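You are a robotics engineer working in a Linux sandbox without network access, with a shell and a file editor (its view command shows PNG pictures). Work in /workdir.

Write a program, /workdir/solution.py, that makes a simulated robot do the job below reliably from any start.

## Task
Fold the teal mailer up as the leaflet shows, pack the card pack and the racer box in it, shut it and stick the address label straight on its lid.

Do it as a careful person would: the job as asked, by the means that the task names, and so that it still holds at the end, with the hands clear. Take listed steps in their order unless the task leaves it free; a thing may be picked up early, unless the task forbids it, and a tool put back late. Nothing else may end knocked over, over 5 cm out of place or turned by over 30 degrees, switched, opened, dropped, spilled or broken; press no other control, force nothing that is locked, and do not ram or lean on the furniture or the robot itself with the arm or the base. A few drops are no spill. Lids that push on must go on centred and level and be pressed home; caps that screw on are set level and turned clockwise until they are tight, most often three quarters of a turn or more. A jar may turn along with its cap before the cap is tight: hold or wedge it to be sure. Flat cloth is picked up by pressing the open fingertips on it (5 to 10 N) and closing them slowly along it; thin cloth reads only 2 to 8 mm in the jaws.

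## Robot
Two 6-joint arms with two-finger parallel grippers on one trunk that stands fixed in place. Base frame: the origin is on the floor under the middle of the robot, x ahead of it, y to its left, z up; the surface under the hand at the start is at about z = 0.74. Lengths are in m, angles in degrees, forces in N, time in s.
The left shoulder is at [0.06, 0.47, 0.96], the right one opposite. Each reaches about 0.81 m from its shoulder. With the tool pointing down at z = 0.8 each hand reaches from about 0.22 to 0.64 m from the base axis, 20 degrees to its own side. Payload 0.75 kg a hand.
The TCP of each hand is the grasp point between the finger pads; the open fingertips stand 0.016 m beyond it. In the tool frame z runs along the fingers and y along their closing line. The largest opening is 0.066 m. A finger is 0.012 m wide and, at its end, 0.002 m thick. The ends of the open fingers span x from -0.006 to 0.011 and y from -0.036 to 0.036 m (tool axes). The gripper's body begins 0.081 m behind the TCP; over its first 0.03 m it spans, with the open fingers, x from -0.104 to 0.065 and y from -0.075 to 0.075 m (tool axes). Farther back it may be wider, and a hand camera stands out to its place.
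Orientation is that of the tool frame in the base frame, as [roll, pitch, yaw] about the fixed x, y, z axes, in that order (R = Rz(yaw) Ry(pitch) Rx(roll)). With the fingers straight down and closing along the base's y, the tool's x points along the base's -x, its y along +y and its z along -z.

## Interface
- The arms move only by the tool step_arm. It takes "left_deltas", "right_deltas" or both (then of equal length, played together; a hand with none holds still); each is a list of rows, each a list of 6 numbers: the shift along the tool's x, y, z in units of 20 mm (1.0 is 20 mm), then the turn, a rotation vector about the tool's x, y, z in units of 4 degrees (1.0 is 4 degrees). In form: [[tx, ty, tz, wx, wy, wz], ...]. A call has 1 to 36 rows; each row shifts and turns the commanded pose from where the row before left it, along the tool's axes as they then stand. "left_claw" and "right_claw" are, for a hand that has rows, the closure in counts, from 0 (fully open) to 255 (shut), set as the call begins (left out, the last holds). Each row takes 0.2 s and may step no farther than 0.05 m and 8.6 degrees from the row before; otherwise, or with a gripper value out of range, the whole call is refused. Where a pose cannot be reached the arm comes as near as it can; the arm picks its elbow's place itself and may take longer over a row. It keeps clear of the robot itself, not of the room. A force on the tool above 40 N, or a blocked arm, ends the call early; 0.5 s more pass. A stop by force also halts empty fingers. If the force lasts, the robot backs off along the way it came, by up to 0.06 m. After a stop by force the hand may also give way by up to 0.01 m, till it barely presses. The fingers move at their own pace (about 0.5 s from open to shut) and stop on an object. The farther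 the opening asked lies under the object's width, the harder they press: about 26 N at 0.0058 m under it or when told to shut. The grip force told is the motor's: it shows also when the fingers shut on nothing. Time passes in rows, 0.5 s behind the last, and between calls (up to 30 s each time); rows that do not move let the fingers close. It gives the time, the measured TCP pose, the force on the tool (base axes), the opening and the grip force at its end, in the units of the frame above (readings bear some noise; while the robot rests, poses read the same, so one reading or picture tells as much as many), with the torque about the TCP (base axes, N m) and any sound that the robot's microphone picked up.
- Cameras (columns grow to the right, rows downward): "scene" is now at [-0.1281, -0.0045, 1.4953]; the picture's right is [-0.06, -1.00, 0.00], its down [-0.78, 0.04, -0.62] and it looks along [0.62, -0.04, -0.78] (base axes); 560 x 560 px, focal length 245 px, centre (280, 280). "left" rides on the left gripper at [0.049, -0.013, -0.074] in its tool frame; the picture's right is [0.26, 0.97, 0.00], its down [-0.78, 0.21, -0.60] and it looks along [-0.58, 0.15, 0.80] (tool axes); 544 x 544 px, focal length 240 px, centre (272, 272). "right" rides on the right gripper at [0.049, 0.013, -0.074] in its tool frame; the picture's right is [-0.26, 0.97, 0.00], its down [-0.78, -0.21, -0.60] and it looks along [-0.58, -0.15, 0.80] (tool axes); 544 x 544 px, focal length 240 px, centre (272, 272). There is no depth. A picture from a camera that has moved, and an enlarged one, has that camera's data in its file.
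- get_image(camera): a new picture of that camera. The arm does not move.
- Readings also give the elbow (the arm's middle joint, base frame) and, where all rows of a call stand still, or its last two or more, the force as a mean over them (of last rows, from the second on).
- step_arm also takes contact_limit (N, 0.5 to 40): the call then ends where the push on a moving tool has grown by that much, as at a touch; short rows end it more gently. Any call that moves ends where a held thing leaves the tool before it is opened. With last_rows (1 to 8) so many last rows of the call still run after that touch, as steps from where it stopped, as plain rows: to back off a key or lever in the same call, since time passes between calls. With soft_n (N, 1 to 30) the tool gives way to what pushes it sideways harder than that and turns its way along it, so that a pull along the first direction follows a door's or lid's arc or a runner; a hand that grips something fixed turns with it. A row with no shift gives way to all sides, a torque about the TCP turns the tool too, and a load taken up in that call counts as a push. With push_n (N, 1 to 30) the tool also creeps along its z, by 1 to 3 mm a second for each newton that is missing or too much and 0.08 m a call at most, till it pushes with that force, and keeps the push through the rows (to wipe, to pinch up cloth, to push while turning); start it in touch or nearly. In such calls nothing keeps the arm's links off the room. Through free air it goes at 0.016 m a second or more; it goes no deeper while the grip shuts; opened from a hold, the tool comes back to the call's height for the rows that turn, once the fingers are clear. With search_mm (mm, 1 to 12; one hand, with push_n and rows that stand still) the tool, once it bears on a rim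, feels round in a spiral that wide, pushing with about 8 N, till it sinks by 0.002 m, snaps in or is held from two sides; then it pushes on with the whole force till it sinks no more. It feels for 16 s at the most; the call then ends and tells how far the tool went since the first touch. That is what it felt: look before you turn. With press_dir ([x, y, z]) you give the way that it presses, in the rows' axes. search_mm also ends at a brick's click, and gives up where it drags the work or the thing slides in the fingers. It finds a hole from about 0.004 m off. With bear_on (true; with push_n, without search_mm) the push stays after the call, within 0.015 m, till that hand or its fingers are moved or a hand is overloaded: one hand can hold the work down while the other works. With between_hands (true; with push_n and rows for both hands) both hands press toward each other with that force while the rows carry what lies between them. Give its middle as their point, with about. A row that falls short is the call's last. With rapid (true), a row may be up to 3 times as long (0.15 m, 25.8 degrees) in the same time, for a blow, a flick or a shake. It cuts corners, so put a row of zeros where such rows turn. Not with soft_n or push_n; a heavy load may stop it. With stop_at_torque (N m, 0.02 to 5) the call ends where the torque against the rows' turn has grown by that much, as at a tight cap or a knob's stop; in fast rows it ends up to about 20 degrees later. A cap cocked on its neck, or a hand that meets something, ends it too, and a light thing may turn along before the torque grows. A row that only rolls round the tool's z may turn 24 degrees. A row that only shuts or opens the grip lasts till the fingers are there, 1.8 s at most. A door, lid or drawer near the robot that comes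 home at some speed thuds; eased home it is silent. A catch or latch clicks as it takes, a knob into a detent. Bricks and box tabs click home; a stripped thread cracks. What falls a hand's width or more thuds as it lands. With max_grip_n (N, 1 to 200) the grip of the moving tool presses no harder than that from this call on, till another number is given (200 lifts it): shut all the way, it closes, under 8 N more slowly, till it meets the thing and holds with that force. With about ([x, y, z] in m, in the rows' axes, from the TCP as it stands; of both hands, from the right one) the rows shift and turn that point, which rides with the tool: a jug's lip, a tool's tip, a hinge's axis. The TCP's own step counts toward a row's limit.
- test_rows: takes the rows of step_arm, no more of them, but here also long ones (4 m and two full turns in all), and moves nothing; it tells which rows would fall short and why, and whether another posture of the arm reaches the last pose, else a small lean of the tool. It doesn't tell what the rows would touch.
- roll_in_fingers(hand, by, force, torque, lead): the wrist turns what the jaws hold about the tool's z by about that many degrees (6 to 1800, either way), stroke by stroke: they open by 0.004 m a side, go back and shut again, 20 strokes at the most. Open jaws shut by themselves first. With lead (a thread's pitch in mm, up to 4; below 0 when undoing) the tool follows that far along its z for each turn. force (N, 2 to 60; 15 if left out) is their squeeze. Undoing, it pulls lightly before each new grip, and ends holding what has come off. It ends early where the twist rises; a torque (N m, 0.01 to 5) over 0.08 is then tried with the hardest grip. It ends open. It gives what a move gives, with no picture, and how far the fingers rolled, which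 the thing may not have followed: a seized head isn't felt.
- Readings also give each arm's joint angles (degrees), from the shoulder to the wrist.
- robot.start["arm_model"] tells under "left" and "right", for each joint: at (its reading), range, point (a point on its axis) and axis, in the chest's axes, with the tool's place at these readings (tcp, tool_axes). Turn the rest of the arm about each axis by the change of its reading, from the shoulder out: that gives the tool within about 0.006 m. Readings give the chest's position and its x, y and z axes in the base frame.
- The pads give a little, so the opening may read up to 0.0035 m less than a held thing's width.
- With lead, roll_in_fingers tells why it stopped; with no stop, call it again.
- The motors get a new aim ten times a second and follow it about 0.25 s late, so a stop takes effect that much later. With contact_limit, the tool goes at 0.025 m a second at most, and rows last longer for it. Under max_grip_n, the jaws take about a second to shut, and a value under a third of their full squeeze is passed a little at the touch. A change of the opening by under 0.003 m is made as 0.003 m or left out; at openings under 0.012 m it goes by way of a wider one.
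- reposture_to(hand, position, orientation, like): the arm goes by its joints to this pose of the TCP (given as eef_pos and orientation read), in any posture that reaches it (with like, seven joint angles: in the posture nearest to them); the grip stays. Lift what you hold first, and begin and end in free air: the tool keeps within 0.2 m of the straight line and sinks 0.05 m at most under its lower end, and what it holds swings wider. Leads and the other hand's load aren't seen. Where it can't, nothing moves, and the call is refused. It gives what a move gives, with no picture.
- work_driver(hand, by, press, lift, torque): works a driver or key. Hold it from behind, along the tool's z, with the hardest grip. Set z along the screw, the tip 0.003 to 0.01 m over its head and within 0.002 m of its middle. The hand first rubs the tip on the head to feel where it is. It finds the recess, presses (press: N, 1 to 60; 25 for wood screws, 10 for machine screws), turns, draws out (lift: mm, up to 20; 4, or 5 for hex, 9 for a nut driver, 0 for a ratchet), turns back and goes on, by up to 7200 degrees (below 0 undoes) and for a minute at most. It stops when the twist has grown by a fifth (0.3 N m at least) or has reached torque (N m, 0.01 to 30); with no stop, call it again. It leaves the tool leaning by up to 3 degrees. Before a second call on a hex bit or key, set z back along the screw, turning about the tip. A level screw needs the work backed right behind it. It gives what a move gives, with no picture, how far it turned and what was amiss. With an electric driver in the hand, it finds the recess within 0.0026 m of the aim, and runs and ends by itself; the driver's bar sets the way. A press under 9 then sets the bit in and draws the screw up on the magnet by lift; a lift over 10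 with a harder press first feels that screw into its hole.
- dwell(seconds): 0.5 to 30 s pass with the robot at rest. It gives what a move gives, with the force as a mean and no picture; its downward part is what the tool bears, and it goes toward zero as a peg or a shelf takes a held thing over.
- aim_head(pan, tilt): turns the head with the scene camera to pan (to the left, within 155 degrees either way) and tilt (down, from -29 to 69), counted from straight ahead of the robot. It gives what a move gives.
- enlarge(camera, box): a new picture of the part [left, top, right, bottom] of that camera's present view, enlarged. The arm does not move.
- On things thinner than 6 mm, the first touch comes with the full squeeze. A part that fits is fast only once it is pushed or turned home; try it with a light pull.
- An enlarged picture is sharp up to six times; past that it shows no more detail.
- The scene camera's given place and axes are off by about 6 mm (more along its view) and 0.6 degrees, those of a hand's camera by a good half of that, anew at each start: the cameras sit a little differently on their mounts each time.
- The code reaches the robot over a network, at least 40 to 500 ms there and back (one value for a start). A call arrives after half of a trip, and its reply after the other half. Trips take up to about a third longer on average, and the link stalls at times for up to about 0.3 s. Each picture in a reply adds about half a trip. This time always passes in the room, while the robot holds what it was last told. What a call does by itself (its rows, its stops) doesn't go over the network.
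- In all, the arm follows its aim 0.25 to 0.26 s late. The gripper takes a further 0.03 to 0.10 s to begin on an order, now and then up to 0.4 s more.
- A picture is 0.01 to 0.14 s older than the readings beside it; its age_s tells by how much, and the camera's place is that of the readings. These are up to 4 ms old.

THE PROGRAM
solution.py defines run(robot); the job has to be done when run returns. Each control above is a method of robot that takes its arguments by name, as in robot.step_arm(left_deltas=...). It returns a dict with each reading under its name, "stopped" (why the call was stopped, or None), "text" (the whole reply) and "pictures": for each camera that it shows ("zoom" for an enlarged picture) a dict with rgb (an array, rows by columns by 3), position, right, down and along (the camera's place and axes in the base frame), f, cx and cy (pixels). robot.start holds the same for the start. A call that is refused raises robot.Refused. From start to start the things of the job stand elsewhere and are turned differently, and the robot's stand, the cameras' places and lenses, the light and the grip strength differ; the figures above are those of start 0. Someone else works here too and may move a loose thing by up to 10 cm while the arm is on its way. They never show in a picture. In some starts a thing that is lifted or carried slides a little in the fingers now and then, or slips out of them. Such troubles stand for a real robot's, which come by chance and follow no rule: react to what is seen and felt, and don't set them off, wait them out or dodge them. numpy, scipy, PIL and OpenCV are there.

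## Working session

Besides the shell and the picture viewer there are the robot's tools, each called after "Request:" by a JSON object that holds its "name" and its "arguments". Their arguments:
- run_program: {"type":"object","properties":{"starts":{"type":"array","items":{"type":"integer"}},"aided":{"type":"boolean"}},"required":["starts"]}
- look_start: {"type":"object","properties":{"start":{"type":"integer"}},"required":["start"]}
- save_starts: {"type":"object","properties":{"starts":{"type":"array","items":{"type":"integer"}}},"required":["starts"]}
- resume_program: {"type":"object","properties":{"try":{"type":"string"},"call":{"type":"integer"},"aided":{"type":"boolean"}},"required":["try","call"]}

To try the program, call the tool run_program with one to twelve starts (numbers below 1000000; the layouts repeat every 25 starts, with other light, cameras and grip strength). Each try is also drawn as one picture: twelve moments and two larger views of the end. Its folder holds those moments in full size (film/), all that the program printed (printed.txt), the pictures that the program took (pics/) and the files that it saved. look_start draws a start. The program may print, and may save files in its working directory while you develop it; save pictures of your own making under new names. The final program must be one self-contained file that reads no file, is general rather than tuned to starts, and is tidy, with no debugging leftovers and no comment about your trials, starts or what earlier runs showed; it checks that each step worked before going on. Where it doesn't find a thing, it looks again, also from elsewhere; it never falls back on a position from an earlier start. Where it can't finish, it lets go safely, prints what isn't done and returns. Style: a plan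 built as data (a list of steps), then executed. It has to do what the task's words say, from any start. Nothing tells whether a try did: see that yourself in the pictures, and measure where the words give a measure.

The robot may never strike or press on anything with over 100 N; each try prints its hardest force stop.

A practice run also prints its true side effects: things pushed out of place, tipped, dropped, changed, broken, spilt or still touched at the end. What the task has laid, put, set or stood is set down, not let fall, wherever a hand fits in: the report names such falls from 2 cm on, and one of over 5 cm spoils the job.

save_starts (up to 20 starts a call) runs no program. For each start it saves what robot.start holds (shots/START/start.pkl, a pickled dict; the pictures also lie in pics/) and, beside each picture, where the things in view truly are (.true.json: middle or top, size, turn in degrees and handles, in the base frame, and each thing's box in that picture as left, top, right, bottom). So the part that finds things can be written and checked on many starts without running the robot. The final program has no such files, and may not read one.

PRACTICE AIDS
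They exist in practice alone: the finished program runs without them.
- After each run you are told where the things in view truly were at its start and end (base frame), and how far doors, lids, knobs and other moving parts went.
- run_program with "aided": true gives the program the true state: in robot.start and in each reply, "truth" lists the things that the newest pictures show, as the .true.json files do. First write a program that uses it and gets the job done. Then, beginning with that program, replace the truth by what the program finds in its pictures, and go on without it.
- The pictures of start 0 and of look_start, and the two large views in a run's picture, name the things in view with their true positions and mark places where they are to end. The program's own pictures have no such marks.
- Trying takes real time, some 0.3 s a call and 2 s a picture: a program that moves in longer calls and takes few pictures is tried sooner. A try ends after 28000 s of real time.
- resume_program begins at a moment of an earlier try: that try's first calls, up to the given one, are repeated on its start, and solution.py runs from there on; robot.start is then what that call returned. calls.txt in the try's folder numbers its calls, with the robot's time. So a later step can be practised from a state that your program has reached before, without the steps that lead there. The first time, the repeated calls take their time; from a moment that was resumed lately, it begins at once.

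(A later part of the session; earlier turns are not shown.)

Request:
{"name": "run_program", "arguments": {"starts": [33,8,5,14,15,20], "aided": true}}

```text
start 33: the program ran to its end; ended at 270 s after 133 calls; force stops 0; side effects: order label is still touched; picture: runs/087_start33/film.png
truly, at the start (base frame, m): teal mailer middle [0.303, 0.025, 0.742], turned -74.0 degrees; card pack middle [0.294, 0.286, 0.759], turned -24.0 degrees; teal mailer inside top [0.306, 0.026, 0.743], turned -74.0 degrees; racer box middle [0.354, 0.401, 0.76], turned -31.0 degrees; address label middle [0.227, -0.453, 0.815], turned -92.0 degrees; teal mailer right front ear middle [0.249, -0.11, 0.742], turned to -0.0 degrees (shut 90.0, open 0.0); teal mailer right outer wall middle [0.337, -0.097, 0.742], turned to -0.0 degrees (shut 90.0, open 0.0); teal mailer right wall top middle [0.346, -0.131, 0.742], turned to -0.0 degrees (shut 90.0, open 0.0); teal mailer front wall middle [0.217, 0.001, 0.742], turned to -0.0 degrees (shut 90.0, open 0.0); teal mailer right inner wall middle [0.356, -0.165, 0.742], turned to -0.0 degrees (shut 90.0, open 0.0); teal mailer right back ear middle [0.418, -0.062, 0.741], turned to 0.0 degrees (shut 90.0, open 0.0); teal mailer left back ear middle [0.356, 0.159, 0.741], turned to 0.0 degrees (shut 90.0, open 0.0); order board middle [0.326, 0.348, 0.745], turned -27.0 degrees; teal mailer left inner wall middle [0.249, 0.214, 0.742], turned to -0.0 degrees (shut 90.0, open 0.0); teal mailer left wall top middle [0.259, 0.18, 0.742], turned to -0.0 degrees (shut 90.0, open 0.0); teal mailer back wall middle [0.388, 0.049, 0.741], turned to 0.0 degrees (shut 90.0, open 0.0)
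truly, at the end (base frame, m): teal mailer middle [0.303, 0.025, 0.742], turned -74.0 degrees; card pack middle [0.294, 0.286, 0.759], turned -24.0 degrees; teal mailer inside top [0.306, 0.026, 0.743], turned -74.0 degrees; racer box middle [0.354, 0.401, 0.76], turned -31.0 degrees; address label middle [0.412, -0.096, 0.968], turned 34.0 degrees; teal mailer right inner wall middle [0.356, -0.165, 0.742], turned to -0.0 degrees (shut 90.0, open 0.0); teal mailer right wall top middle [0.346, -0.131, 0.742], turned to -0.0 degrees (shut 90.0, open 0.0); order board middle [0.326, 0.348, 0.745], turned -27.0 degrees; teal mailer right outer wall middle [0.337, -0.097, 0.742], turned to -0.0 degrees (shut 90.0, open 0.0); teal mailer right back ear middle [0.418, -0.062, 0.741], turned to 0.0 degrees (shut 90.0, open 0.0); teal mailer left back ear middle [0.356, 0.159, 0.741], turned to 0.0 degrees (shut 90.0, open 0.0); teal mailer left lid wing middle [0.444, 0.174, 0.741], turned to 0.0 degrees (shut 90.0, open 0.0); teal mailer right lid wing middle [0.501, -0.03, 0.741], turned to 0.0 degrees (shut 90.0, open 0.0); teal mailer right front ear middle [0.249, -0.11, 0.742], turned to -0.0 degrees (shut 90.0, open 0.0); teal mailer left inner wall middle [0.249, 0.214, 0.742], turned to -0.0 degrees (shut 90.0, open 0.0); teal mailer left wall top middle [0.259, 0.18, 0.742], turned to -0.0 degrees (shut 90.0, open 0.0)
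truly, parts that move: teal mailer right front ear turns from 90 (shut) to 0 (open) degrees: -0 at the start, -0 to -0 on the way, -0 at the end; teal mailer right outer wall turns from 90 (shut) to 0 (open) degrees: -0 at the start, -0 to -0 on the way, -0 at the end; teal mailer right wall top turns from 90 (shut) to 0 (open) degrees: -0 at the start, -0 to -0 on the way, -0 at the end; teal mailer front wall turns from 90 (shut) to 0 (open) degrees: -0 at the start, -0 to -0 on the way, -0 at the end; teal mailer right inner wall turns from 90 (shut) to 0 (open) degrees: -0 at the start, -0 to -0 on the way, -0 at the end; teal mailer right back ear turns from 90 (shut) to 0 (open) degrees: 0 at the start, 0 to 0 on the way, 0 at the end; teal mailer left back ear turns from 90 (shut) to 0 (open) degrees: 0 at the start, 0 to 0 on the way, 0 at the end; teal mailer left inner wall turns from 90 (shut) to 0 (open) degrees: -0 at the start, -0 to -0 on the way, -0 at the end

start 8: the program ran to its end; ended at 202 s after 109 calls; force stops 0; side effects: none; picture: runs/087_start8/film.png
truly, at the start (base frame, m): teal mailer middle [0.303, 0.025, 0.742], turned -74.0 degrees; card pack middle [0.294, 0.286, 0.759], turned -24.0 degrees; teal mailer inside top [0.306, 0.026, 0.743], turned -74.0 degrees; racer box middle [0.354, 0.401, 0.76], turned -31.0 degrees; address label middle [0.227, -0.453, 0.815], turned -92.0 degrees; teal mailer left back ear middle [0.356, 0.159, 0.741], turned to 0.0 degrees (shut 90.0, open 0.0); teal mailer left lid wing middle [0.444, 0.174, 0.741], turned to 0.0 degrees (shut 90.0, open 0.0); teal mailer left wall top middle [0.259, 0.18, 0.742], turned to -0.0 degrees (shut 90.0, open 0.0); teal mailer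 left outer wall middle [0.268, 0.146, 0.742], turned to 0.0 degrees (shut 90.0, open 0.0); teal mailer left inner wall middle [0.249, 0.214, 0.742], turned to -0.0 degrees (shut 90.0, open 0.0); teal mailer right outer wall middle [0.337, -0.097, 0.742], turned to -0.0 degrees (shut 90.0, open 0.0); order board middle [0.326, 0.348, 0.745], turned -27.0 degrees; teal mailer right wall top middle [0.346, -0.131, 0.742], turned to -0.0 degrees (shut 90.0, open 0.0); teal mailer right back ear middle [0.418, -0.062, 0.741], turned to 0.0 degrees (shut 90.0, open 0.0); teal mailer back wall middle [0.388, 0.049, 0.741], turned to 0.0 degrees (shut 90.0, open 0.0); teal mailer lid middle [0.472, 0.072, 0.741], turned to -0.0 degrees (shut 90.0, open 0.0)
truly, at the end (base frame, m): teal mailer middle [0.303, 0.025, 0.742], turned -74.0 degrees; card pack middle [0.294, 0.286, 0.759], turned -24.0 degrees; teal mailer inside top [0.306, 0.026, 0.743], turned -74.0 degrees; racer box middle [0.354, 0.401, 0.76], turned -31.0 degrees; address label middle [0.224, -0.482, 0.815], turned -107.0 degrees; order board middle [0.326, 0.348, 0.745], turned -27.0 degrees; teal mailer right inner wall middle [0.356, -0.165, 0.742], turned to -0.0 degrees (shut 90.0, open 0.0); teal mailer left lid wing middle [0.444, 0.174, 0.741], turned to 0.0 degrees (shut 90.0, open 0.0); teal mailer left back ear middle [0.356, 0.159, 0.741], turned to 0.0 degrees (shut 90.0, open 0.0); teal mailer left inner wall middle [0.249, 0.214, 0.742], turned to -0.0 degrees (shut 90.0, open 0.0); teal mailer right wall top middle [0.346, -0.131, 0.742], turned to -0.0 degrees (shut 90.0, open 0.0); teal mailer left wall top middle [0.259, 0.18, 0.742], turned to -0.0 degrees (shut 90.0, open 0.0); teal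 mailer left outer wall middle [0.268, 0.146, 0.742], turned to 0.0 degrees (shut 90.0, open 0.0); label feeder middle [0.264, -0.495, 0.777], turned -107.0 degrees; teal mailer right outer wall middle [0.337, -0.097, 0.742], turned to -0.0 degrees (shut 90.0, open 0.0); teal mailer right front ear middle [0.249, -0.11, 0.742], turned to -0.0 degrees (shut 90.0, open 0.0)
truly, parts that move: teal mailer left back ear turns from 90 (shut) to 0 (open) degrees: 0 at the start, 0 to 0 on the way, 0 at the end; teal mailer left lid wing turns from 90 (shut) to 0 (open) degrees: 0 at the start, 0 to 0 on the way, 0 at the end; teal mailer left wall top turns from 90 (shut) to 0 (open) degrees: -0 at the start, -0 to -0 on the way, -0 at the end; teal mailer left outer wall turns from 90 (shut) to 0 (open) degrees: 0 at the start, 0 to 0 on the way, 0 at the end; teal mailer left inner wall turns from 90 (shut) to 0 (open) degrees: -0 at the start, -0 to -0 on the way, -0 at the end; teal mailer right outer wall turns from 90 (shut) to 0 (open) degrees: -0 at the start, -0 to -0 on the way, -0 at the end; teal mailer right wall top turns from 90 (shut) to 0 (open) degrees: -0 at the start, -0 to -0 on the way, -0 at the end; teal mailer right back ear turns from 90 (shut) to 0 (open) degrees: 0 at the start, 0 to 0 on the way, 0 at the end

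start 5: the program ran to its end; ended at 145 s after 83 calls; force stops 0; side effects: order label is still touched; picture: runs/087_start5/film.png
truly, at the start (base frame, m): teal mailer middle [0.348, -0.025, 0.741], turned -57.0 degrees; card pack middle [0.404, 0.353, 0.758], turned 23.0 degrees; teal mailer inside top [0.352, -0.023, 0.743], turned -57.0 degrees; racer box middle [0.36, 0.475, 0.76], turned 16.0 degrees; address label middle [0.227, -0.384, 0.815], turned -113.0 degrees; label feeder middle [0.265, -0.4, 0.777], turned -113.0 degrees; teal mailer left back ear middle [0.359, 0.119, 0.741], turned to 0.0 degrees (shut 90.0, open 0.0); teal mailer left wall top middle [0.26, 0.11, 0.741], turned to 0.0 degrees (shut 90.0, open 0.0); teal mailer left inner wall middle [0.24, 0.14, 0.741], turned to 0.0 degrees (shut 90.0, open 0.0); teal mailer left outer wall middle [0.279, 0.081, 0.741], turned to -0.0 degrees (shut 90.0, open 0.0); teal mailer left lid wing middle [0.438, 0.161, 0.741], turned to 0.0 degrees (shut 90.0, open 0.0); red t-shirt middle [0.653, -0.541, 0.772], its own corners (two of the hem, then the upper outer ends) [[0.574, -0.545, 0.741], [0.646, -0.537, 0.741], [0.702, -0.639, 0.741], [0.598, -0.464, 0.741]], the middle of its top edge [0.737, -0.564, 0.745], 20% lying open; teal mailer left front ear middle [0.212, 0.023, 0.741], turned to -0.0 degrees (shut 90.0, open 0.0); teal mailer back wall middle [0.423, 0.024, 0.741], turned to -0.0 degrees (shut 90.0, open 0.0); teal mailer lid middle [0.496, 0.072, 0.741], turned to -0.0 degrees (shut 90.0, open 0.0); teal mailer right inner wall middle [0.457, -0.19, 0.741], turned to 0.0 degrees (shut 90.0, open 0.0)
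truly, at the end (base frame, m): teal mailer middle [0.348, -0.025, 0.741], turned -57.0 degrees; card pack middle [0.404, 0.353, 0.758], turned 23.0 degrees; teal mailer inside top [0.352, -0.023, 0.743], turned -57.0 degrees; racer box middle [0.36, 0.475, 0.76], turned 16.0 degrees; address label middle [0.416, -0.112, 0.945], turned 30.0 degrees; teal mailer right outer wall middle [0.418, -0.13, 0.741], turned to -0.0 degrees (shut 90.0, open 0.0); teal mailer right wall top middle [0.437, -0.16, 0.741], turned to 0.0 degrees (shut 90.0, open 0.0); teal mailer right front ear middle [0.338, -0.169, 0.741], turned to -0.0 degrees (shut 90.0, open 0.0); teal mailer right inner wall middle [0.457, -0.19, 0.741], turned to 0.0 degrees (shut 90.0, open 0.0); teal mailer right back ear middle [0.485, -0.073, 0.741], turned to 0.0 degrees (shut 90.0, open 0.0); order board middle [0.38, 0.419, 0.744], turned 20.0 degrees; teal mailer front wall middle [0.274, -0.074, 0.741], turned to 0.0 degrees (shut 90.0, open 0.0); teal mailer back wall middle [0.423, 0.024, 0.741], turned to -0.0 degrees (shut 90.0, open 0.0); teal mailer left lid wing middle [0.438, 0.161, 0.741], turned to 0.0 degrees (shut 90.0, open 0.0); teal mailer right lid wing middle [0.554, -0.016, 0.741], turned to 0.0 degrees (shut 90.0, open 0.0); teal mailer left back ear middle [0.359, 0.119, 0.741], turned to 0.0 degrees (shut 90.0, open 0.0)
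truly, parts that move: teal mailer left back ear turns from 90 (shut) to 0 (open) degrees: 0 at the start, 0 to 0 on the way, 0 at the end; teal mailer left wall top turns from 90 (shut) to 0 (open) degrees: 0 at the start, 0 to 0 on the way, 0 at the end; teal mailer left inner wall turns from 90 (shut) to 0 (open) degrees: 0 at the start, 0 to 0 on the way, 0 at the end; teal mailer left outer wall turns from 90 (shut) to 0 (open) degrees: -0 at the start, -0 to -0 on the way, -0 at the end; teal mailer left lid wing turns from 90 (shut) to 0 (open) degrees: 0 at the start, 0 to 0 on the way, 0 at the end; teal mailer left front ear turns from 90 (shut) to 0 (open) degrees: -0 at the start, -0 to -0 on the way, -0 at the end; teal mailer back wall turns from 90 (shut) to 0 (open) degrees: -0 at the start, -0 to -0 on the way, -0 at the end; teal mailer lid turns from 90 (shut) to 0 (open) degrees: -0 at the start, -0 to -0 on the way, -0 at the end

start 14: the program ran to its end; ended at 175 s after 105 calls; force stops 0; side effects: none; picture: runs/087_start14/film.png
truly, at the start (base frame, m): teal mailer middle [0.282, -0.024, 0.741], turned -53.0 degrees; card pack middle [0.373, 0.311, 0.758], turned -100.0 degrees; teal mailer inside top [0.285, -0.022, 0.743], turned -53.0 degrees; racer box middle [0.499, 0.281, 0.76], turned -107.0 degrees; address label middle [0.251, -0.418, 0.815], turned -88.0 degrees; order board middle [0.441, 0.295, 0.744], turned -103.0 degrees; teal mailer left lid wing middle [0.361, 0.166, 0.741], turned to 0.0 degrees (shut 90.0, open 0.0); teal mailer tuck flap middle [0.491, 0.131, 0.741], turned to -0.0 degrees (shut 90.0, open 0.0); teal mailer lid middle [0.424, 0.081, 0.741], turned to -0.0 degrees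 (shut 90.0, open 0.0); teal mailer front wall middle [0.211, -0.077, 0.741], turned to 0.0 degrees (shut 90.0, open 0.0); teal mailer right front ear middle [0.28, -0.169, 0.741], turned to -0.0 degrees (shut 90.0, open 0.0); teal mailer right outer wall middle [0.357, -0.126, 0.741], turned to -0.0 degrees (shut 90.0, open 0.0); teal mailer left back ear middle [0.284, 0.12, 0.741], turned to 0.0 degrees (shut 90.0, open 0.0); teal mailer back wall middle [0.354, 0.029, 0.741], turned to -0.0 degrees (shut 90.0, open 0.0); teal mailer right wall top middle [0.378, -0.154, 0.741], turned to 0.0 degrees (shut 90.0, open 0.0); teal mailer right back ear middle [0.421, -0.065, 0.741], turned to 0.0 degrees (shut 90.0, open 0.0)
truly, at the end (base frame, m): teal mailer middle [0.282, -0.024, 0.741], turned -53.0 degrees; card pack middle [0.373, 0.311, 0.758], turned -100.0 degrees; teal mailer inside top [0.285, -0.022, 0.743], turned -53.0 degrees; racer box middle [0.499, 0.281, 0.76], turned -107.0 degrees; address label middle [0.298, -0.417, 0.815], turned -89.0 degrees; order board middle [0.441, 0.295, 0.744], turned -103.0 degrees; label feeder middle [0.292, -0.417, 0.777], turned -88.0 degrees; teal mailer right inner wall middle [0.399, -0.183, 0.741], turned to 0.0 degrees (shut 90.0, open 0.0); teal mailer left lid wing middle [0.361, 0.166, 0.741], turned to 0.0 degrees (shut 90.0, open 0.0); teal mailer right wall top middle [0.378, -0.154, 0.741], turned to 0.0 degrees (shut 90.0, open 0.0); teal mailer right front ear middle [0.28, -0.169, 0.741], turned to -0.0 degrees (shut 90.0, open 0.0); teal mailer right outer wall middle [0.357, -0.126, 0.741], turned to -0.0 degrees (shut 90.0, open 0.0); teal mailer left back ear middle [0.284, 0.12, 0.741],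 turned to 0.0 degrees (shut 90.0, open 0.0); teal mailer tuck flap middle [0.491, 0.131, 0.741], turned to -0.0 degrees (shut 90.0, open 0.0); teal mailer lid middle [0.424, 0.081, 0.741], turned to -0.0 degrees (shut 90.0, open 0.0); teal mailer right back ear middle [0.421, -0.065, 0.741], turned to 0.0 degrees (shut 90.0, open 0.0)
truly, parts that move: teal mailer left lid wing turns from 90 (shut) to 0 (open) degrees: 0 at the start, 0 to 0 on the way, 0 at the end; teal mailer tuck flap turns from 90 (shut) to 0 (open) degrees: -0 at the start, -0 to -0 on the way, -0 at the end; teal mailer lid turns from 90 (shut) to 0 (open) degrees: -0 at the start, -0 to -0 on the way, -0 at the end; teal mailer front wall turns from 90 (shut) to 0 (open) degrees: 0 at the start, 0 to 0 on the way, 0 at the end; teal mailer right front ear turns from 90 (shut) to 0 (open) degrees: -0 at the start, -0 to -0 on the way, -0 at the end; teal mailer right outer wall turns from 90 (shut) to 0 (open) degrees: -0 at the start, -0 to -0 on the way, -0 at the end; teal mailer left back ear turns from 90 (shut) to 0 (open) degrees: 0 at the start, 0 to 0 on the way, 0 at the end; teal mailer back wall turns from 90 (shut) to 0 (open) degrees: -0 at the start, -0 to -0 on the way, -0 at the end

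start 15: the program ran to its end; ended at 162 s after 102 calls; force stops 0; side effects: order label is still touched; picture: runs/087_start15/film.png
truly, at the start (base frame, m): teal mailer middle [0.389, -0.105, 0.741], turned -114.0 degrees; card pack middle [0.36, 0.288, 0.758], turned 24.0 degrees; teal mailer inside top [0.393, -0.107, 0.743], turned -114.0 degrees; racer box middle [0.313, 0.409, 0.76], turned 17.0 degrees; address label middle [0.246, -0.421, 0.815], turned -83.0 degrees; teal mailer front wall middle [0.308, -0.07, 0.741], turned to 0.0 degrees (shut 90.0, open 0.0); teal mailer right front ear middle [0.263, -0.175, 0.741], turned to -0.0 degrees (shut 90.0, open 0.0); teal mailer right outer wall middle [0.339, -0.221, 0.741], turned to -0.0 degrees (shut 90.0, open 0.0); teal mailer left front ear middle [0.356, 0.035, 0.741], turned to -0.0 degrees (shut 90.0, open 0.0); teal mailer right wall top middle [0.324, -0.253, 0.741], turned to 0.0 degrees (shut 90.0, open 0.0); teal mailer back wall middle [0.471, -0.141, 0.741], turned to -0.0 degrees (shut 90.0, open 0.0); teal mailer left wall top middle [0.455, 0.043, 0.741], turned to 0.0 degrees (shut 90.0, open 0.0); teal mailer right back ear middle [0.423, -0.246, 0.741], turned to 0.0 degrees (shut 90.0, open 0.0); teal mailer left inner wall middle [0.469, 0.075, 0.741], turned to 0.0 degrees (shut 90.0, open 0.0); teal mailer left outer wall middle [0.44, 0.01, 0.741], turned to -0.0 degrees (shut 90.0, open 0.0); teal mailer right inner wall middle [0.31, -0.286, 0.741], turned to 0.0 degrees (shut 90.0, open 0.0)
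truly, at the end (base frame, m): teal mailer middle [0.389, -0.105, 0.741], turned -114.0 degrees; card pack middle [0.36, 0.288, 0.758], turned 24.0 degrees; teal mailer inside top [0.393, -0.107, 0.743], turned -114.0 degrees; racer box middle [0.313, 0.409, 0.76], turned 17.0 degrees; address label middle [0.385, -0.285, 0.929], turned -10.0 degrees; order board middle [0.335, 0.353, 0.744], turned 21.0 degrees; teal mailer right wall top middle [0.324, -0.253, 0.741], turned to 0.0 degrees (shut 90.0, open 0.0); teal mailer right inner wall middle [0.31, -0.286, 0.741], turned to 0.0 degrees (shut 90.0, open 0.0); teal mailer right back ear middle [0.423, -0.246, 0.741], turned to 0.0 degrees (shut 90.0, open 0.0); teal mailer right outer wall middle [0.339, -0.221, 0.741], turned to -0.0 degrees (shut 90.0, open 0.0); label feeder middle [0.287, -0.415, 0.777], turned -83.0 degrees; teal mailer right lid wing middle [0.508, -0.274, 0.741], turned to 0.0 degrees (shut 90.0, open 0.0); teal mailer right front ear middle [0.263, -0.175, 0.741], turned to -0.0 degrees (shut 90.0, open 0.0); teal mailer back wall middle [0.471, -0.141, 0.741], turned to -0.0 degrees (shut 90.0, open 0.0); teal mailer lid middle [0.551, -0.177, 0.741], turned to -0.0 degrees (shut 90.0, open 0.0); teal mailer front wall middle [0.308, -0.07, 0.741], turned to 0.0 degrees (shut 90.0, open 0.0)
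truly, parts that move: teal mailer front wall turns from 90 (shut) to 0 (open) degrees: 0 at the start, 0 to 0 on the way, 0 at the end; teal mailer right front ear turns from 90 (shut) to 0 (open) degrees: -0 at the start, -0 to -0 on the way, -0 at the end; teal mailer right outer wall turns from 90 (shut) to 0 (open) degrees: -0 at the start, -0 to -0 on the way, -0 at the end; teal mailer left front ear turns from 90 (shut) to 0 (open) degrees: -0 at the start, -0 to -0 on the way, -0 at the end; teal mailer right wall top turns from 90 (shut) to 0 (open) degrees: 0 at the start, 0 to 0 on the way, 0 at the end; teal mailer back wall turns from 90 (shut) to 0 (open) degrees: -0 at the start, -0 to -0 on the way, -0 at the end; teal mailer left wall top turns from 90 (shut) to 0 (open) degrees: 0 at the start, 0 to 0 on the way, 0 at the end; teal mailer right back ear turns from 90 (shut) to 0 (open) degrees: 0 at the start, 0 to 0 on the way, 0 at the end

start 20: the program ran to its end; ended at 152 s after 83 calls; force stops 0; side effects: order label is still touched; picture: runs/087_start20/film.png
truly, at the start (base frame, m): teal mailer middle [0.28, 0.095, 0.741], turned -105.0 degrees; card pack middle [0.282, 0.557, 0.758], turned -173.0 degrees; teal mailer inside top [0.284, 0.093, 0.743], turned -105.0 degrees; racer box middle [0.292, 0.427, 0.76], turned -180.0 degrees; address label middle [0.258, -0.311, 0.815], turned -124.0 degrees; teal mailer right outer wall middle [0.247, -0.027, 0.741], turned to -0.0 degrees (shut 90.0, open 0.0); teal mailer right back ear middle [0.334, -0.04, 0.741], turned to 0.0 degrees (shut 90.0, open 0.0); teal mailer back wall middle [0.366, 0.071, 0.741], turned to -0.0 degrees (shut 90.0, open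 0.0); teal mailer right wall top middle [0.237, -0.062, 0.741], turned to 0.0 degrees (shut 90.0, open 0.0); teal mailer right front ear middle [0.165, 0.007, 0.741], turned to -0.0 degrees (shut 90.0, open 0.0); teal mailer front wall middle [0.195, 0.118, 0.741], turned to 0.0 degrees (shut 90.0, open 0.0); teal mailer right inner wall middle [0.228, -0.096, 0.741], turned to 0.0 degrees (shut 90.0, open 0.0); teal mailer right lid wing middle [0.422, -0.055, 0.741], turned to 0.0 degrees (shut 90.0, open 0.0); teal mailer lid middle [0.45, 0.048, 0.741], turned to -0.0 degrees (shut 90.0, open 0.0); teal mailer left back ear middle [0.395, 0.182, 0.741], turned to 0.0 degrees (shut 90.0, open 0.0); teal mailer left outer wall middle [0.314, 0.216, 0.741], turned to -0.0 degrees (shut 90.0, open 0.0)
truly, at the end (base frame, m): teal mailer middle [0.28, 0.095, 0.741], turned -105.0 degrees; card pack middle [0.282, 0.557, 0.758], turned -173.0 degrees; teal mailer inside top [0.284, 0.093, 0.743], turned -105.0 degrees; racer box middle [0.292, 0.427, 0.76], turned -180.0 degrees; address label middle [0.417, -0.101, 0.954], turned 31.0 degrees; teal mailer right lid wing middle [0.422, -0.055, 0.741], turned to 0.0 degrees (shut 90.0, open 0.0); teal mailer left inner wall middle [0.332, 0.285, 0.741], turned to 0.0 degrees (shut 90.0, open 0.0); teal mailer left wall top middle [0.323, 0.251, 0.741], turned to 0.0 degrees (shut 90.0, open 0.0); teal mailer right back ear middle [0.334, -0.04, 0.741], turned to 0.0 degrees (shut 90.0, open 0.0); teal mailer left outer wall middle [0.314, 0.216, 0.741], turned to -0.0 degrees (shut 90.0, open 0.0); teal mailer left back ear middle [0.395, 0.182, 0.741], turned to 0.0 degrees (shut 90.0, open 0.0); teal mailer right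 inner wall middle [0.228, -0.096, 0.741], turned to 0.0 degrees (shut 90.0, open 0.0); teal mailer right wall top middle [0.237, -0.062, 0.741], turned to 0.0 degrees (shut 90.0, open 0.0); label feeder middle [0.292, -0.334, 0.777], turned -123.0 degrees; teal mailer right outer wall middle [0.247, -0.027, 0.741], turned to -0.0 degrees (shut 90.0, open 0.0); teal mailer left front ear middle [0.226, 0.229, 0.741], turned to -0.0 degrees (shut 90.0, open 0.0)
truly, parts that move: teal mailer right outer wall turns from 90 (shut) to 0 (open) degrees: -0 at the start, -0 to -0 on the way, -0 at the end; teal mailer right back ear turns from 90 (shut) to 0 (open) degrees: 0 at the start, 0 to 0 on the way, 0 at the end; teal mailer back wall turns from 90 (shut) to 0 (open) degrees: -0 at the start, -0 to -0 on the way, -0 at the end; teal mailer right wall top turns from 90 (shut) to 0 (open) degrees: 0 at the start, 0 to 0 on the way, 0 at the end; teal mailer right front ear turns from 90 (shut) to 0 (open) degrees: -0 at the start, -0 to -0 on the way, -0 at the end; teal mailer front wall turns from 90 (shut) to 0 (open) degrees: 0 at the start, 0 to 0 on the way, 0 at the end; teal mailer right inner wall turns from 90 (shut) to 0 (open) degrees: 0 at the start, 0 to 0 on the way, 0 at the end; teal mailer right lid wing turns from 90 (shut) to 0 (open) degrees: 0 at the start, 0 to 0 on the way, 0 at the end
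```

```bash
cd /workdir/src; for s in 33 8 5 14 15 20; do echo "### $s"; awk '/FEEDER/{on=1} on' ../runs/087_start$s/log.txt | grep -vE "quality|every row|insist" | cut -c1-140 | sed -E 's/\.([] ])/\1/g; s/ +/ /g; s/\[ /[/g; s/ \]/]/g' | tail -32; done | cut -c1-130
```

```text
### 33
== 73 t160 r151 make room for the fingers at the feeder #1.0
 thing 75 addre [232 -462 815] -5 err [4.8 -0.2 0] 0.5
 thing 85 addre [232 -469 815] -10 err [3.9 -0 0] 0.2
== 85 t184 r174 make room for the fingers at the feeder #2.0
 thing 87 addre [232 -469 815] -10 err [3.9 -0 0] 0.3
 thing 97 addre [231 -477 815] -13 err [4.4 0.1 0] 0.6
== 97 t208 r201 make room for the fingers at the feeder #3.0
 thing 99 addre [231 -477 815] -13 err [4.4 0 0] 0.6
 thing 110 addre [230 -485 815] -17 err [5 -0.6 0] 0.8
== 110 t232 r228 take the label off its feeder #0.0
 thing 112 addre [230 -485 815] -17 err [5.2 -0.6 0] 0.9
pinch 1 False [8, -15]
 thing 119 addre [230 -484 815] -17 err [4.9 -0 0] 1.1 0.76 [0.66 0.22]
 snap 121 [0.224, -0.482, 0.815] -108.0 0 [203 -471 812] [5 3 -3]
 snap 126 [0.224, -0.485, 0.825] -108.0 0 [201 -463 819] [-5 -8 22]
 snap 129 [0.223, -0.473, 0.912] -125.0 60 [201 -465 933] [1 0 -6]
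FEEDER [0.264, -0.494, 0.777] -108.0 0
"solution.py", line 2301, in run
 try: f(restore(CK, robot) if CK else Job(Spy(robot)))
 File "solution.py", line 2347, in run
 note('enter',job.rig.enter('right', [tilted(35, z=120), tilted(20, y=-15, z=70), tilted(35), tilted(30, y=-35, z=-14)]),job.rig.a
 File "solution.py", line 435, in enter
 self.anchor(hand, path[0], flipped)
 File "solution.py", line 429, in anchor
 self.reposture(hand, q)
 File "solution.py", line 414, in reposture
 self.call('reposture_to', hand=hand, position=(tool[:3, 3] / 1000).tolist(),
 orientation=Rotation.from_matrix(tool[:3, :3]).as_euler('xyz', degrees=True).tolist(),
 like=np.insert(np.degrees(q), 2, 0).tolist())
 File "solution.py", line 287, in call
 raise Setback(f'{control} was refused: {refusal}')
<run_path>.Setback: reposture_to was refused: it found no way there; nothing moved
### 8
FEEDER [0.268, -0.454, 0.777] -92.0 0
== 62 t117 r116 make room for the fingers at the feeder #0.0
 thing 64 addre [222 -455 815] -2 err [-1.2 0.1 0] 0.4
 thing 74 addre [221 -463 815] -7 err [-1.9 0.3 0] -0.3
== 74 t141 r137 make room for the fingers at the feeder #1.0
 thing 76 addre [221 -463 815] -6 err [-1.3 0.2 0] 0.6
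 thing 86 addre [221 -470 815] -10 err [-1.7 0.6 0] 0.8
== 86 t162 r157 make room for the fingers at the feeder #2.0
 thing 88 addre [221 -470 815] -10 err [-1.6 0.7 0] 0.7
 thing 97 addre [219 -477 815] -14 err [-3.1 0.4 0] -0.1
== 97 t181 r175 make room for the fingers at the feeder #3.0
 thing 99 addre [219 -477 815] -14 err [-3.1 0.4 0] -0.2
 thing 109 addre [218 -484 815] -17 err [-1.7 -0.2 0] 0.4
Traceback (most recent call last):
 File "solution.py", line 2301, in run
 try: f(restore(CK, robot) if CK else Job(Spy(robot)))
 File "solution.py", line 2345, in run
 achieve(job,take); job.rig.picture('scene'); fd()
 File "solution.py", line 2207, in achieve
 achieve(job, need)
 File "solution.py", line 2205, in achieve
 raise Stuck(f'could not {step.name}')
<run_path>.Stuck: could not make room for the fingers at the feeder
### 5
FEEDER [0.265, -0.4, 0.777] -113.0 0
== 62 t114 r117 take the label off its feeder #0.0
 thing 64 addre [225 -386 815] -24 err [-3.1 0.7 0] -0.4
pinch 1 False [12, -21]
 thing 69 addre [225 -384 815] -23 err [-3.1 2.2 0] 0.2 0.82 [1.51 0.59]
 snap 71 [0.227, -0.384, 0.815] -113.0 0 [199 -368 810] [4 7 -6]
 snap 76 [0.228, -0.387, 0.827] -111.0 0 [202 -363 822] [-6 -12 20]
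 snap 79 [0.225, -0.375, 0.914] -135.0 60 [199 -363 935] [0 0 -6]
FEEDER [0.265, -0.4, 0.777] -113.0 0
"solution.py", line 2301, in run
 try: f(restore(CK, robot) if CK else Job(Spy(robot)))
 File "solution.py", line 2347, in run
 note('enter',job.rig.enter('right', [tilted(35, z=120), tilted(20, y=-15, z=70), tilted(35), tilted(30, y=-35, z=-14)]),job.rig.a
 File "solution.py", line 435, in enter
 self.anchor(hand, path[0], flipped)
 File "solution.py", line 429, in anchor
 self.reposture(hand, q)
 File "solution.py", line 414, in reposture
 self.call('reposture_to', hand=hand, position=(tool[:3, 3] / 1000).tolist(),
 orientation=Rotation.from_matrix(tool[:3, :3]).as_euler('xyz', degrees=True).tolist(),
 like=np.insert(np.degrees(q), 2, 0).tolist())
 File "solution.py", line 287, in call
 raise Setback(f'{control} was refused: {refusal}')
<run_path>.Setback: reposture_to was refused: it found no way there; nothing moved
### 14
FEEDER [0.292, -0.417, 0.777] -88.0 0
== 62 t116 r117 take the label off its feeder #0.0
 thing 64 addre [249 -418 815] 1 err [-2.1 -0.2 0] 0.3
pinch -1 False [6, 4]
 thing 70 addre [247 -416 815] 2 err [-4.2 1.9 0] 0.7 0.74 [2.91 0.41]
 snap 72 [0.251, -0.418, 0.815] -88.0 0 [218 -421 811] [6 -3 -4]
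 snap 77 [0.255, -0.425, 0.825] -98.0 0 [215 -430 820] [-3 9 12]
 snap 80 [0.25, -0.428, 0.918] -84.0 60 [214 -427 934] [-0 -1 -6]
FEEDER [0.292, -0.417, 0.777] -88.0 0
enter True False
 thing 88 addre [390 2 890] -10 err [-4.5 0.8 3.9] -2.0 0.76 [-1.7 -5.9 -0.03] [-5.28 3.29 -9.43]
 thing 91 addre [393 6 887] 1 err [-3.7 0.7 4.2] -1.1 0.83 [0.98 -0.11 0] [-5.26 1.85 2.02]
 thing 95 addre [392 7 887] 0 err [-2.4 0.2 3.4] -0.1 0.83 [0.55 0.46 0] [-5.03 -0.13 -0.19]
FEEDER [0.292, -0.417, 0.777] -88.0 0
{'name': 'address label', 'centre': [0.298, -0.417, 0.815], 'size': [0.059, 0.083, 0.0], 'yaw': -89.0, 'tilt': 0, 'foot_top_z': [0
### 15
FEEDER [0.287, -0.415, 0.777] -83.0 0
== 62 t106 r110 take the label off its feeder #0.0
 thing 64 addre [245 -426 815] 7 err [-2.1 0.2 0] -0.1
pinch -1 False [8, -2]
 thing 69 addre [244 -424 815] 8 err [-2.6 2.4 0] 0.9 0.67 [2.2 1.05]
 snap 71 [0.246, -0.421, 0.815] -83.0 0 [215 -432 810] [6 -3 -5]
 snap 76 [0.247, -0.42, 0.827] -85.0 0 [214 -439 822] [-6 7 21]
 snap 79 [0.242, -0.427, 0.913] -62.0 60 [213 -437 935] [-0 0 -6]
FEEDER [0.287, -0.415, 0.777] -83.0 0
enter True False
 thing 87 addre [388 6 889] 0 err [-3.4 1.9 5.1] -3.4 0.82 [-3.35 -1.55 -0] [-5.38 4.33 2.29]
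 thing 92 addre [394 6 888] 0 err [-3.8 1.3 3.2] -1.1 0.86 [0.67 -0.14 -0] [-5.64 0.43 -0.08]
FEEDER [0.287, -0.415, 0.777] -83.0 0
{'name': 'address label', 'centre': [0.385, -0.284, 0.93], 'size': [0.059, 0.083, 0.0], 'yaw': -12.0, 'tilt': 77, 'foot_top_z': [0
### 20
FEEDER [0.293, -0.334, 0.777] -124.0 0
== 62 t121 r124 take the label off its feeder #0.0
 thing 64 addre [254 -313 815] -34 err [-1.3 -1 0] 0.6
pinch 1 False [40, -9]
 thing 69 addre [252 -310 815] -34 err [-3.2 1.5 0] 0.4 0.57 [3.17 0.22]
 snap 71 [0.258, -0.311, 0.815] -124.0 0 [230 -291 811] [6 8 -4]
 snap 76 [0.258, -0.316, 0.826] -123.0 0 [234 -284 823] [-10 -13 18]
 snap 79 [0.257, -0.302, 0.912] -145.0 60 [231 -284 935] [0 1 -5]
FEEDER [0.292, -0.334, 0.777] -123.0 0
"solution.py", line 2301, in run
 try: f(restore(CK, robot) if CK else Job(Spy(robot)))
 File "solution.py", line 2347, in run
 note('enter',job.rig.enter('right', [tilted(35, z=120), tilted(20, y=-15, z=70), tilted(35), tilted(30, y=-35, z=-14)]),job.rig.a
 File "solution.py", line 435, in enter
 self.anchor(hand, path[0], flipped)
 File "solution.py", line 429, in anchor
 self.reposture(hand, q)
 File "solution.py", line 414, in reposture
 self.call('reposture_to', hand=hand, position=(tool[:3, 3] / 1000).tolist(),
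 orientation=Rotation.from_matrix(tool[:3, :3]).as_euler('xyz', degrees=True).tolist(),
 like=np.insert(np.degrees(q), 2, 0).tolist())
 File "solution.py", line 287, in call
 raise Setback(f'{control} was refused: {refusal}')
<run_path>.Setback: reposture_to was refused: it found no way there; nothing moved
```

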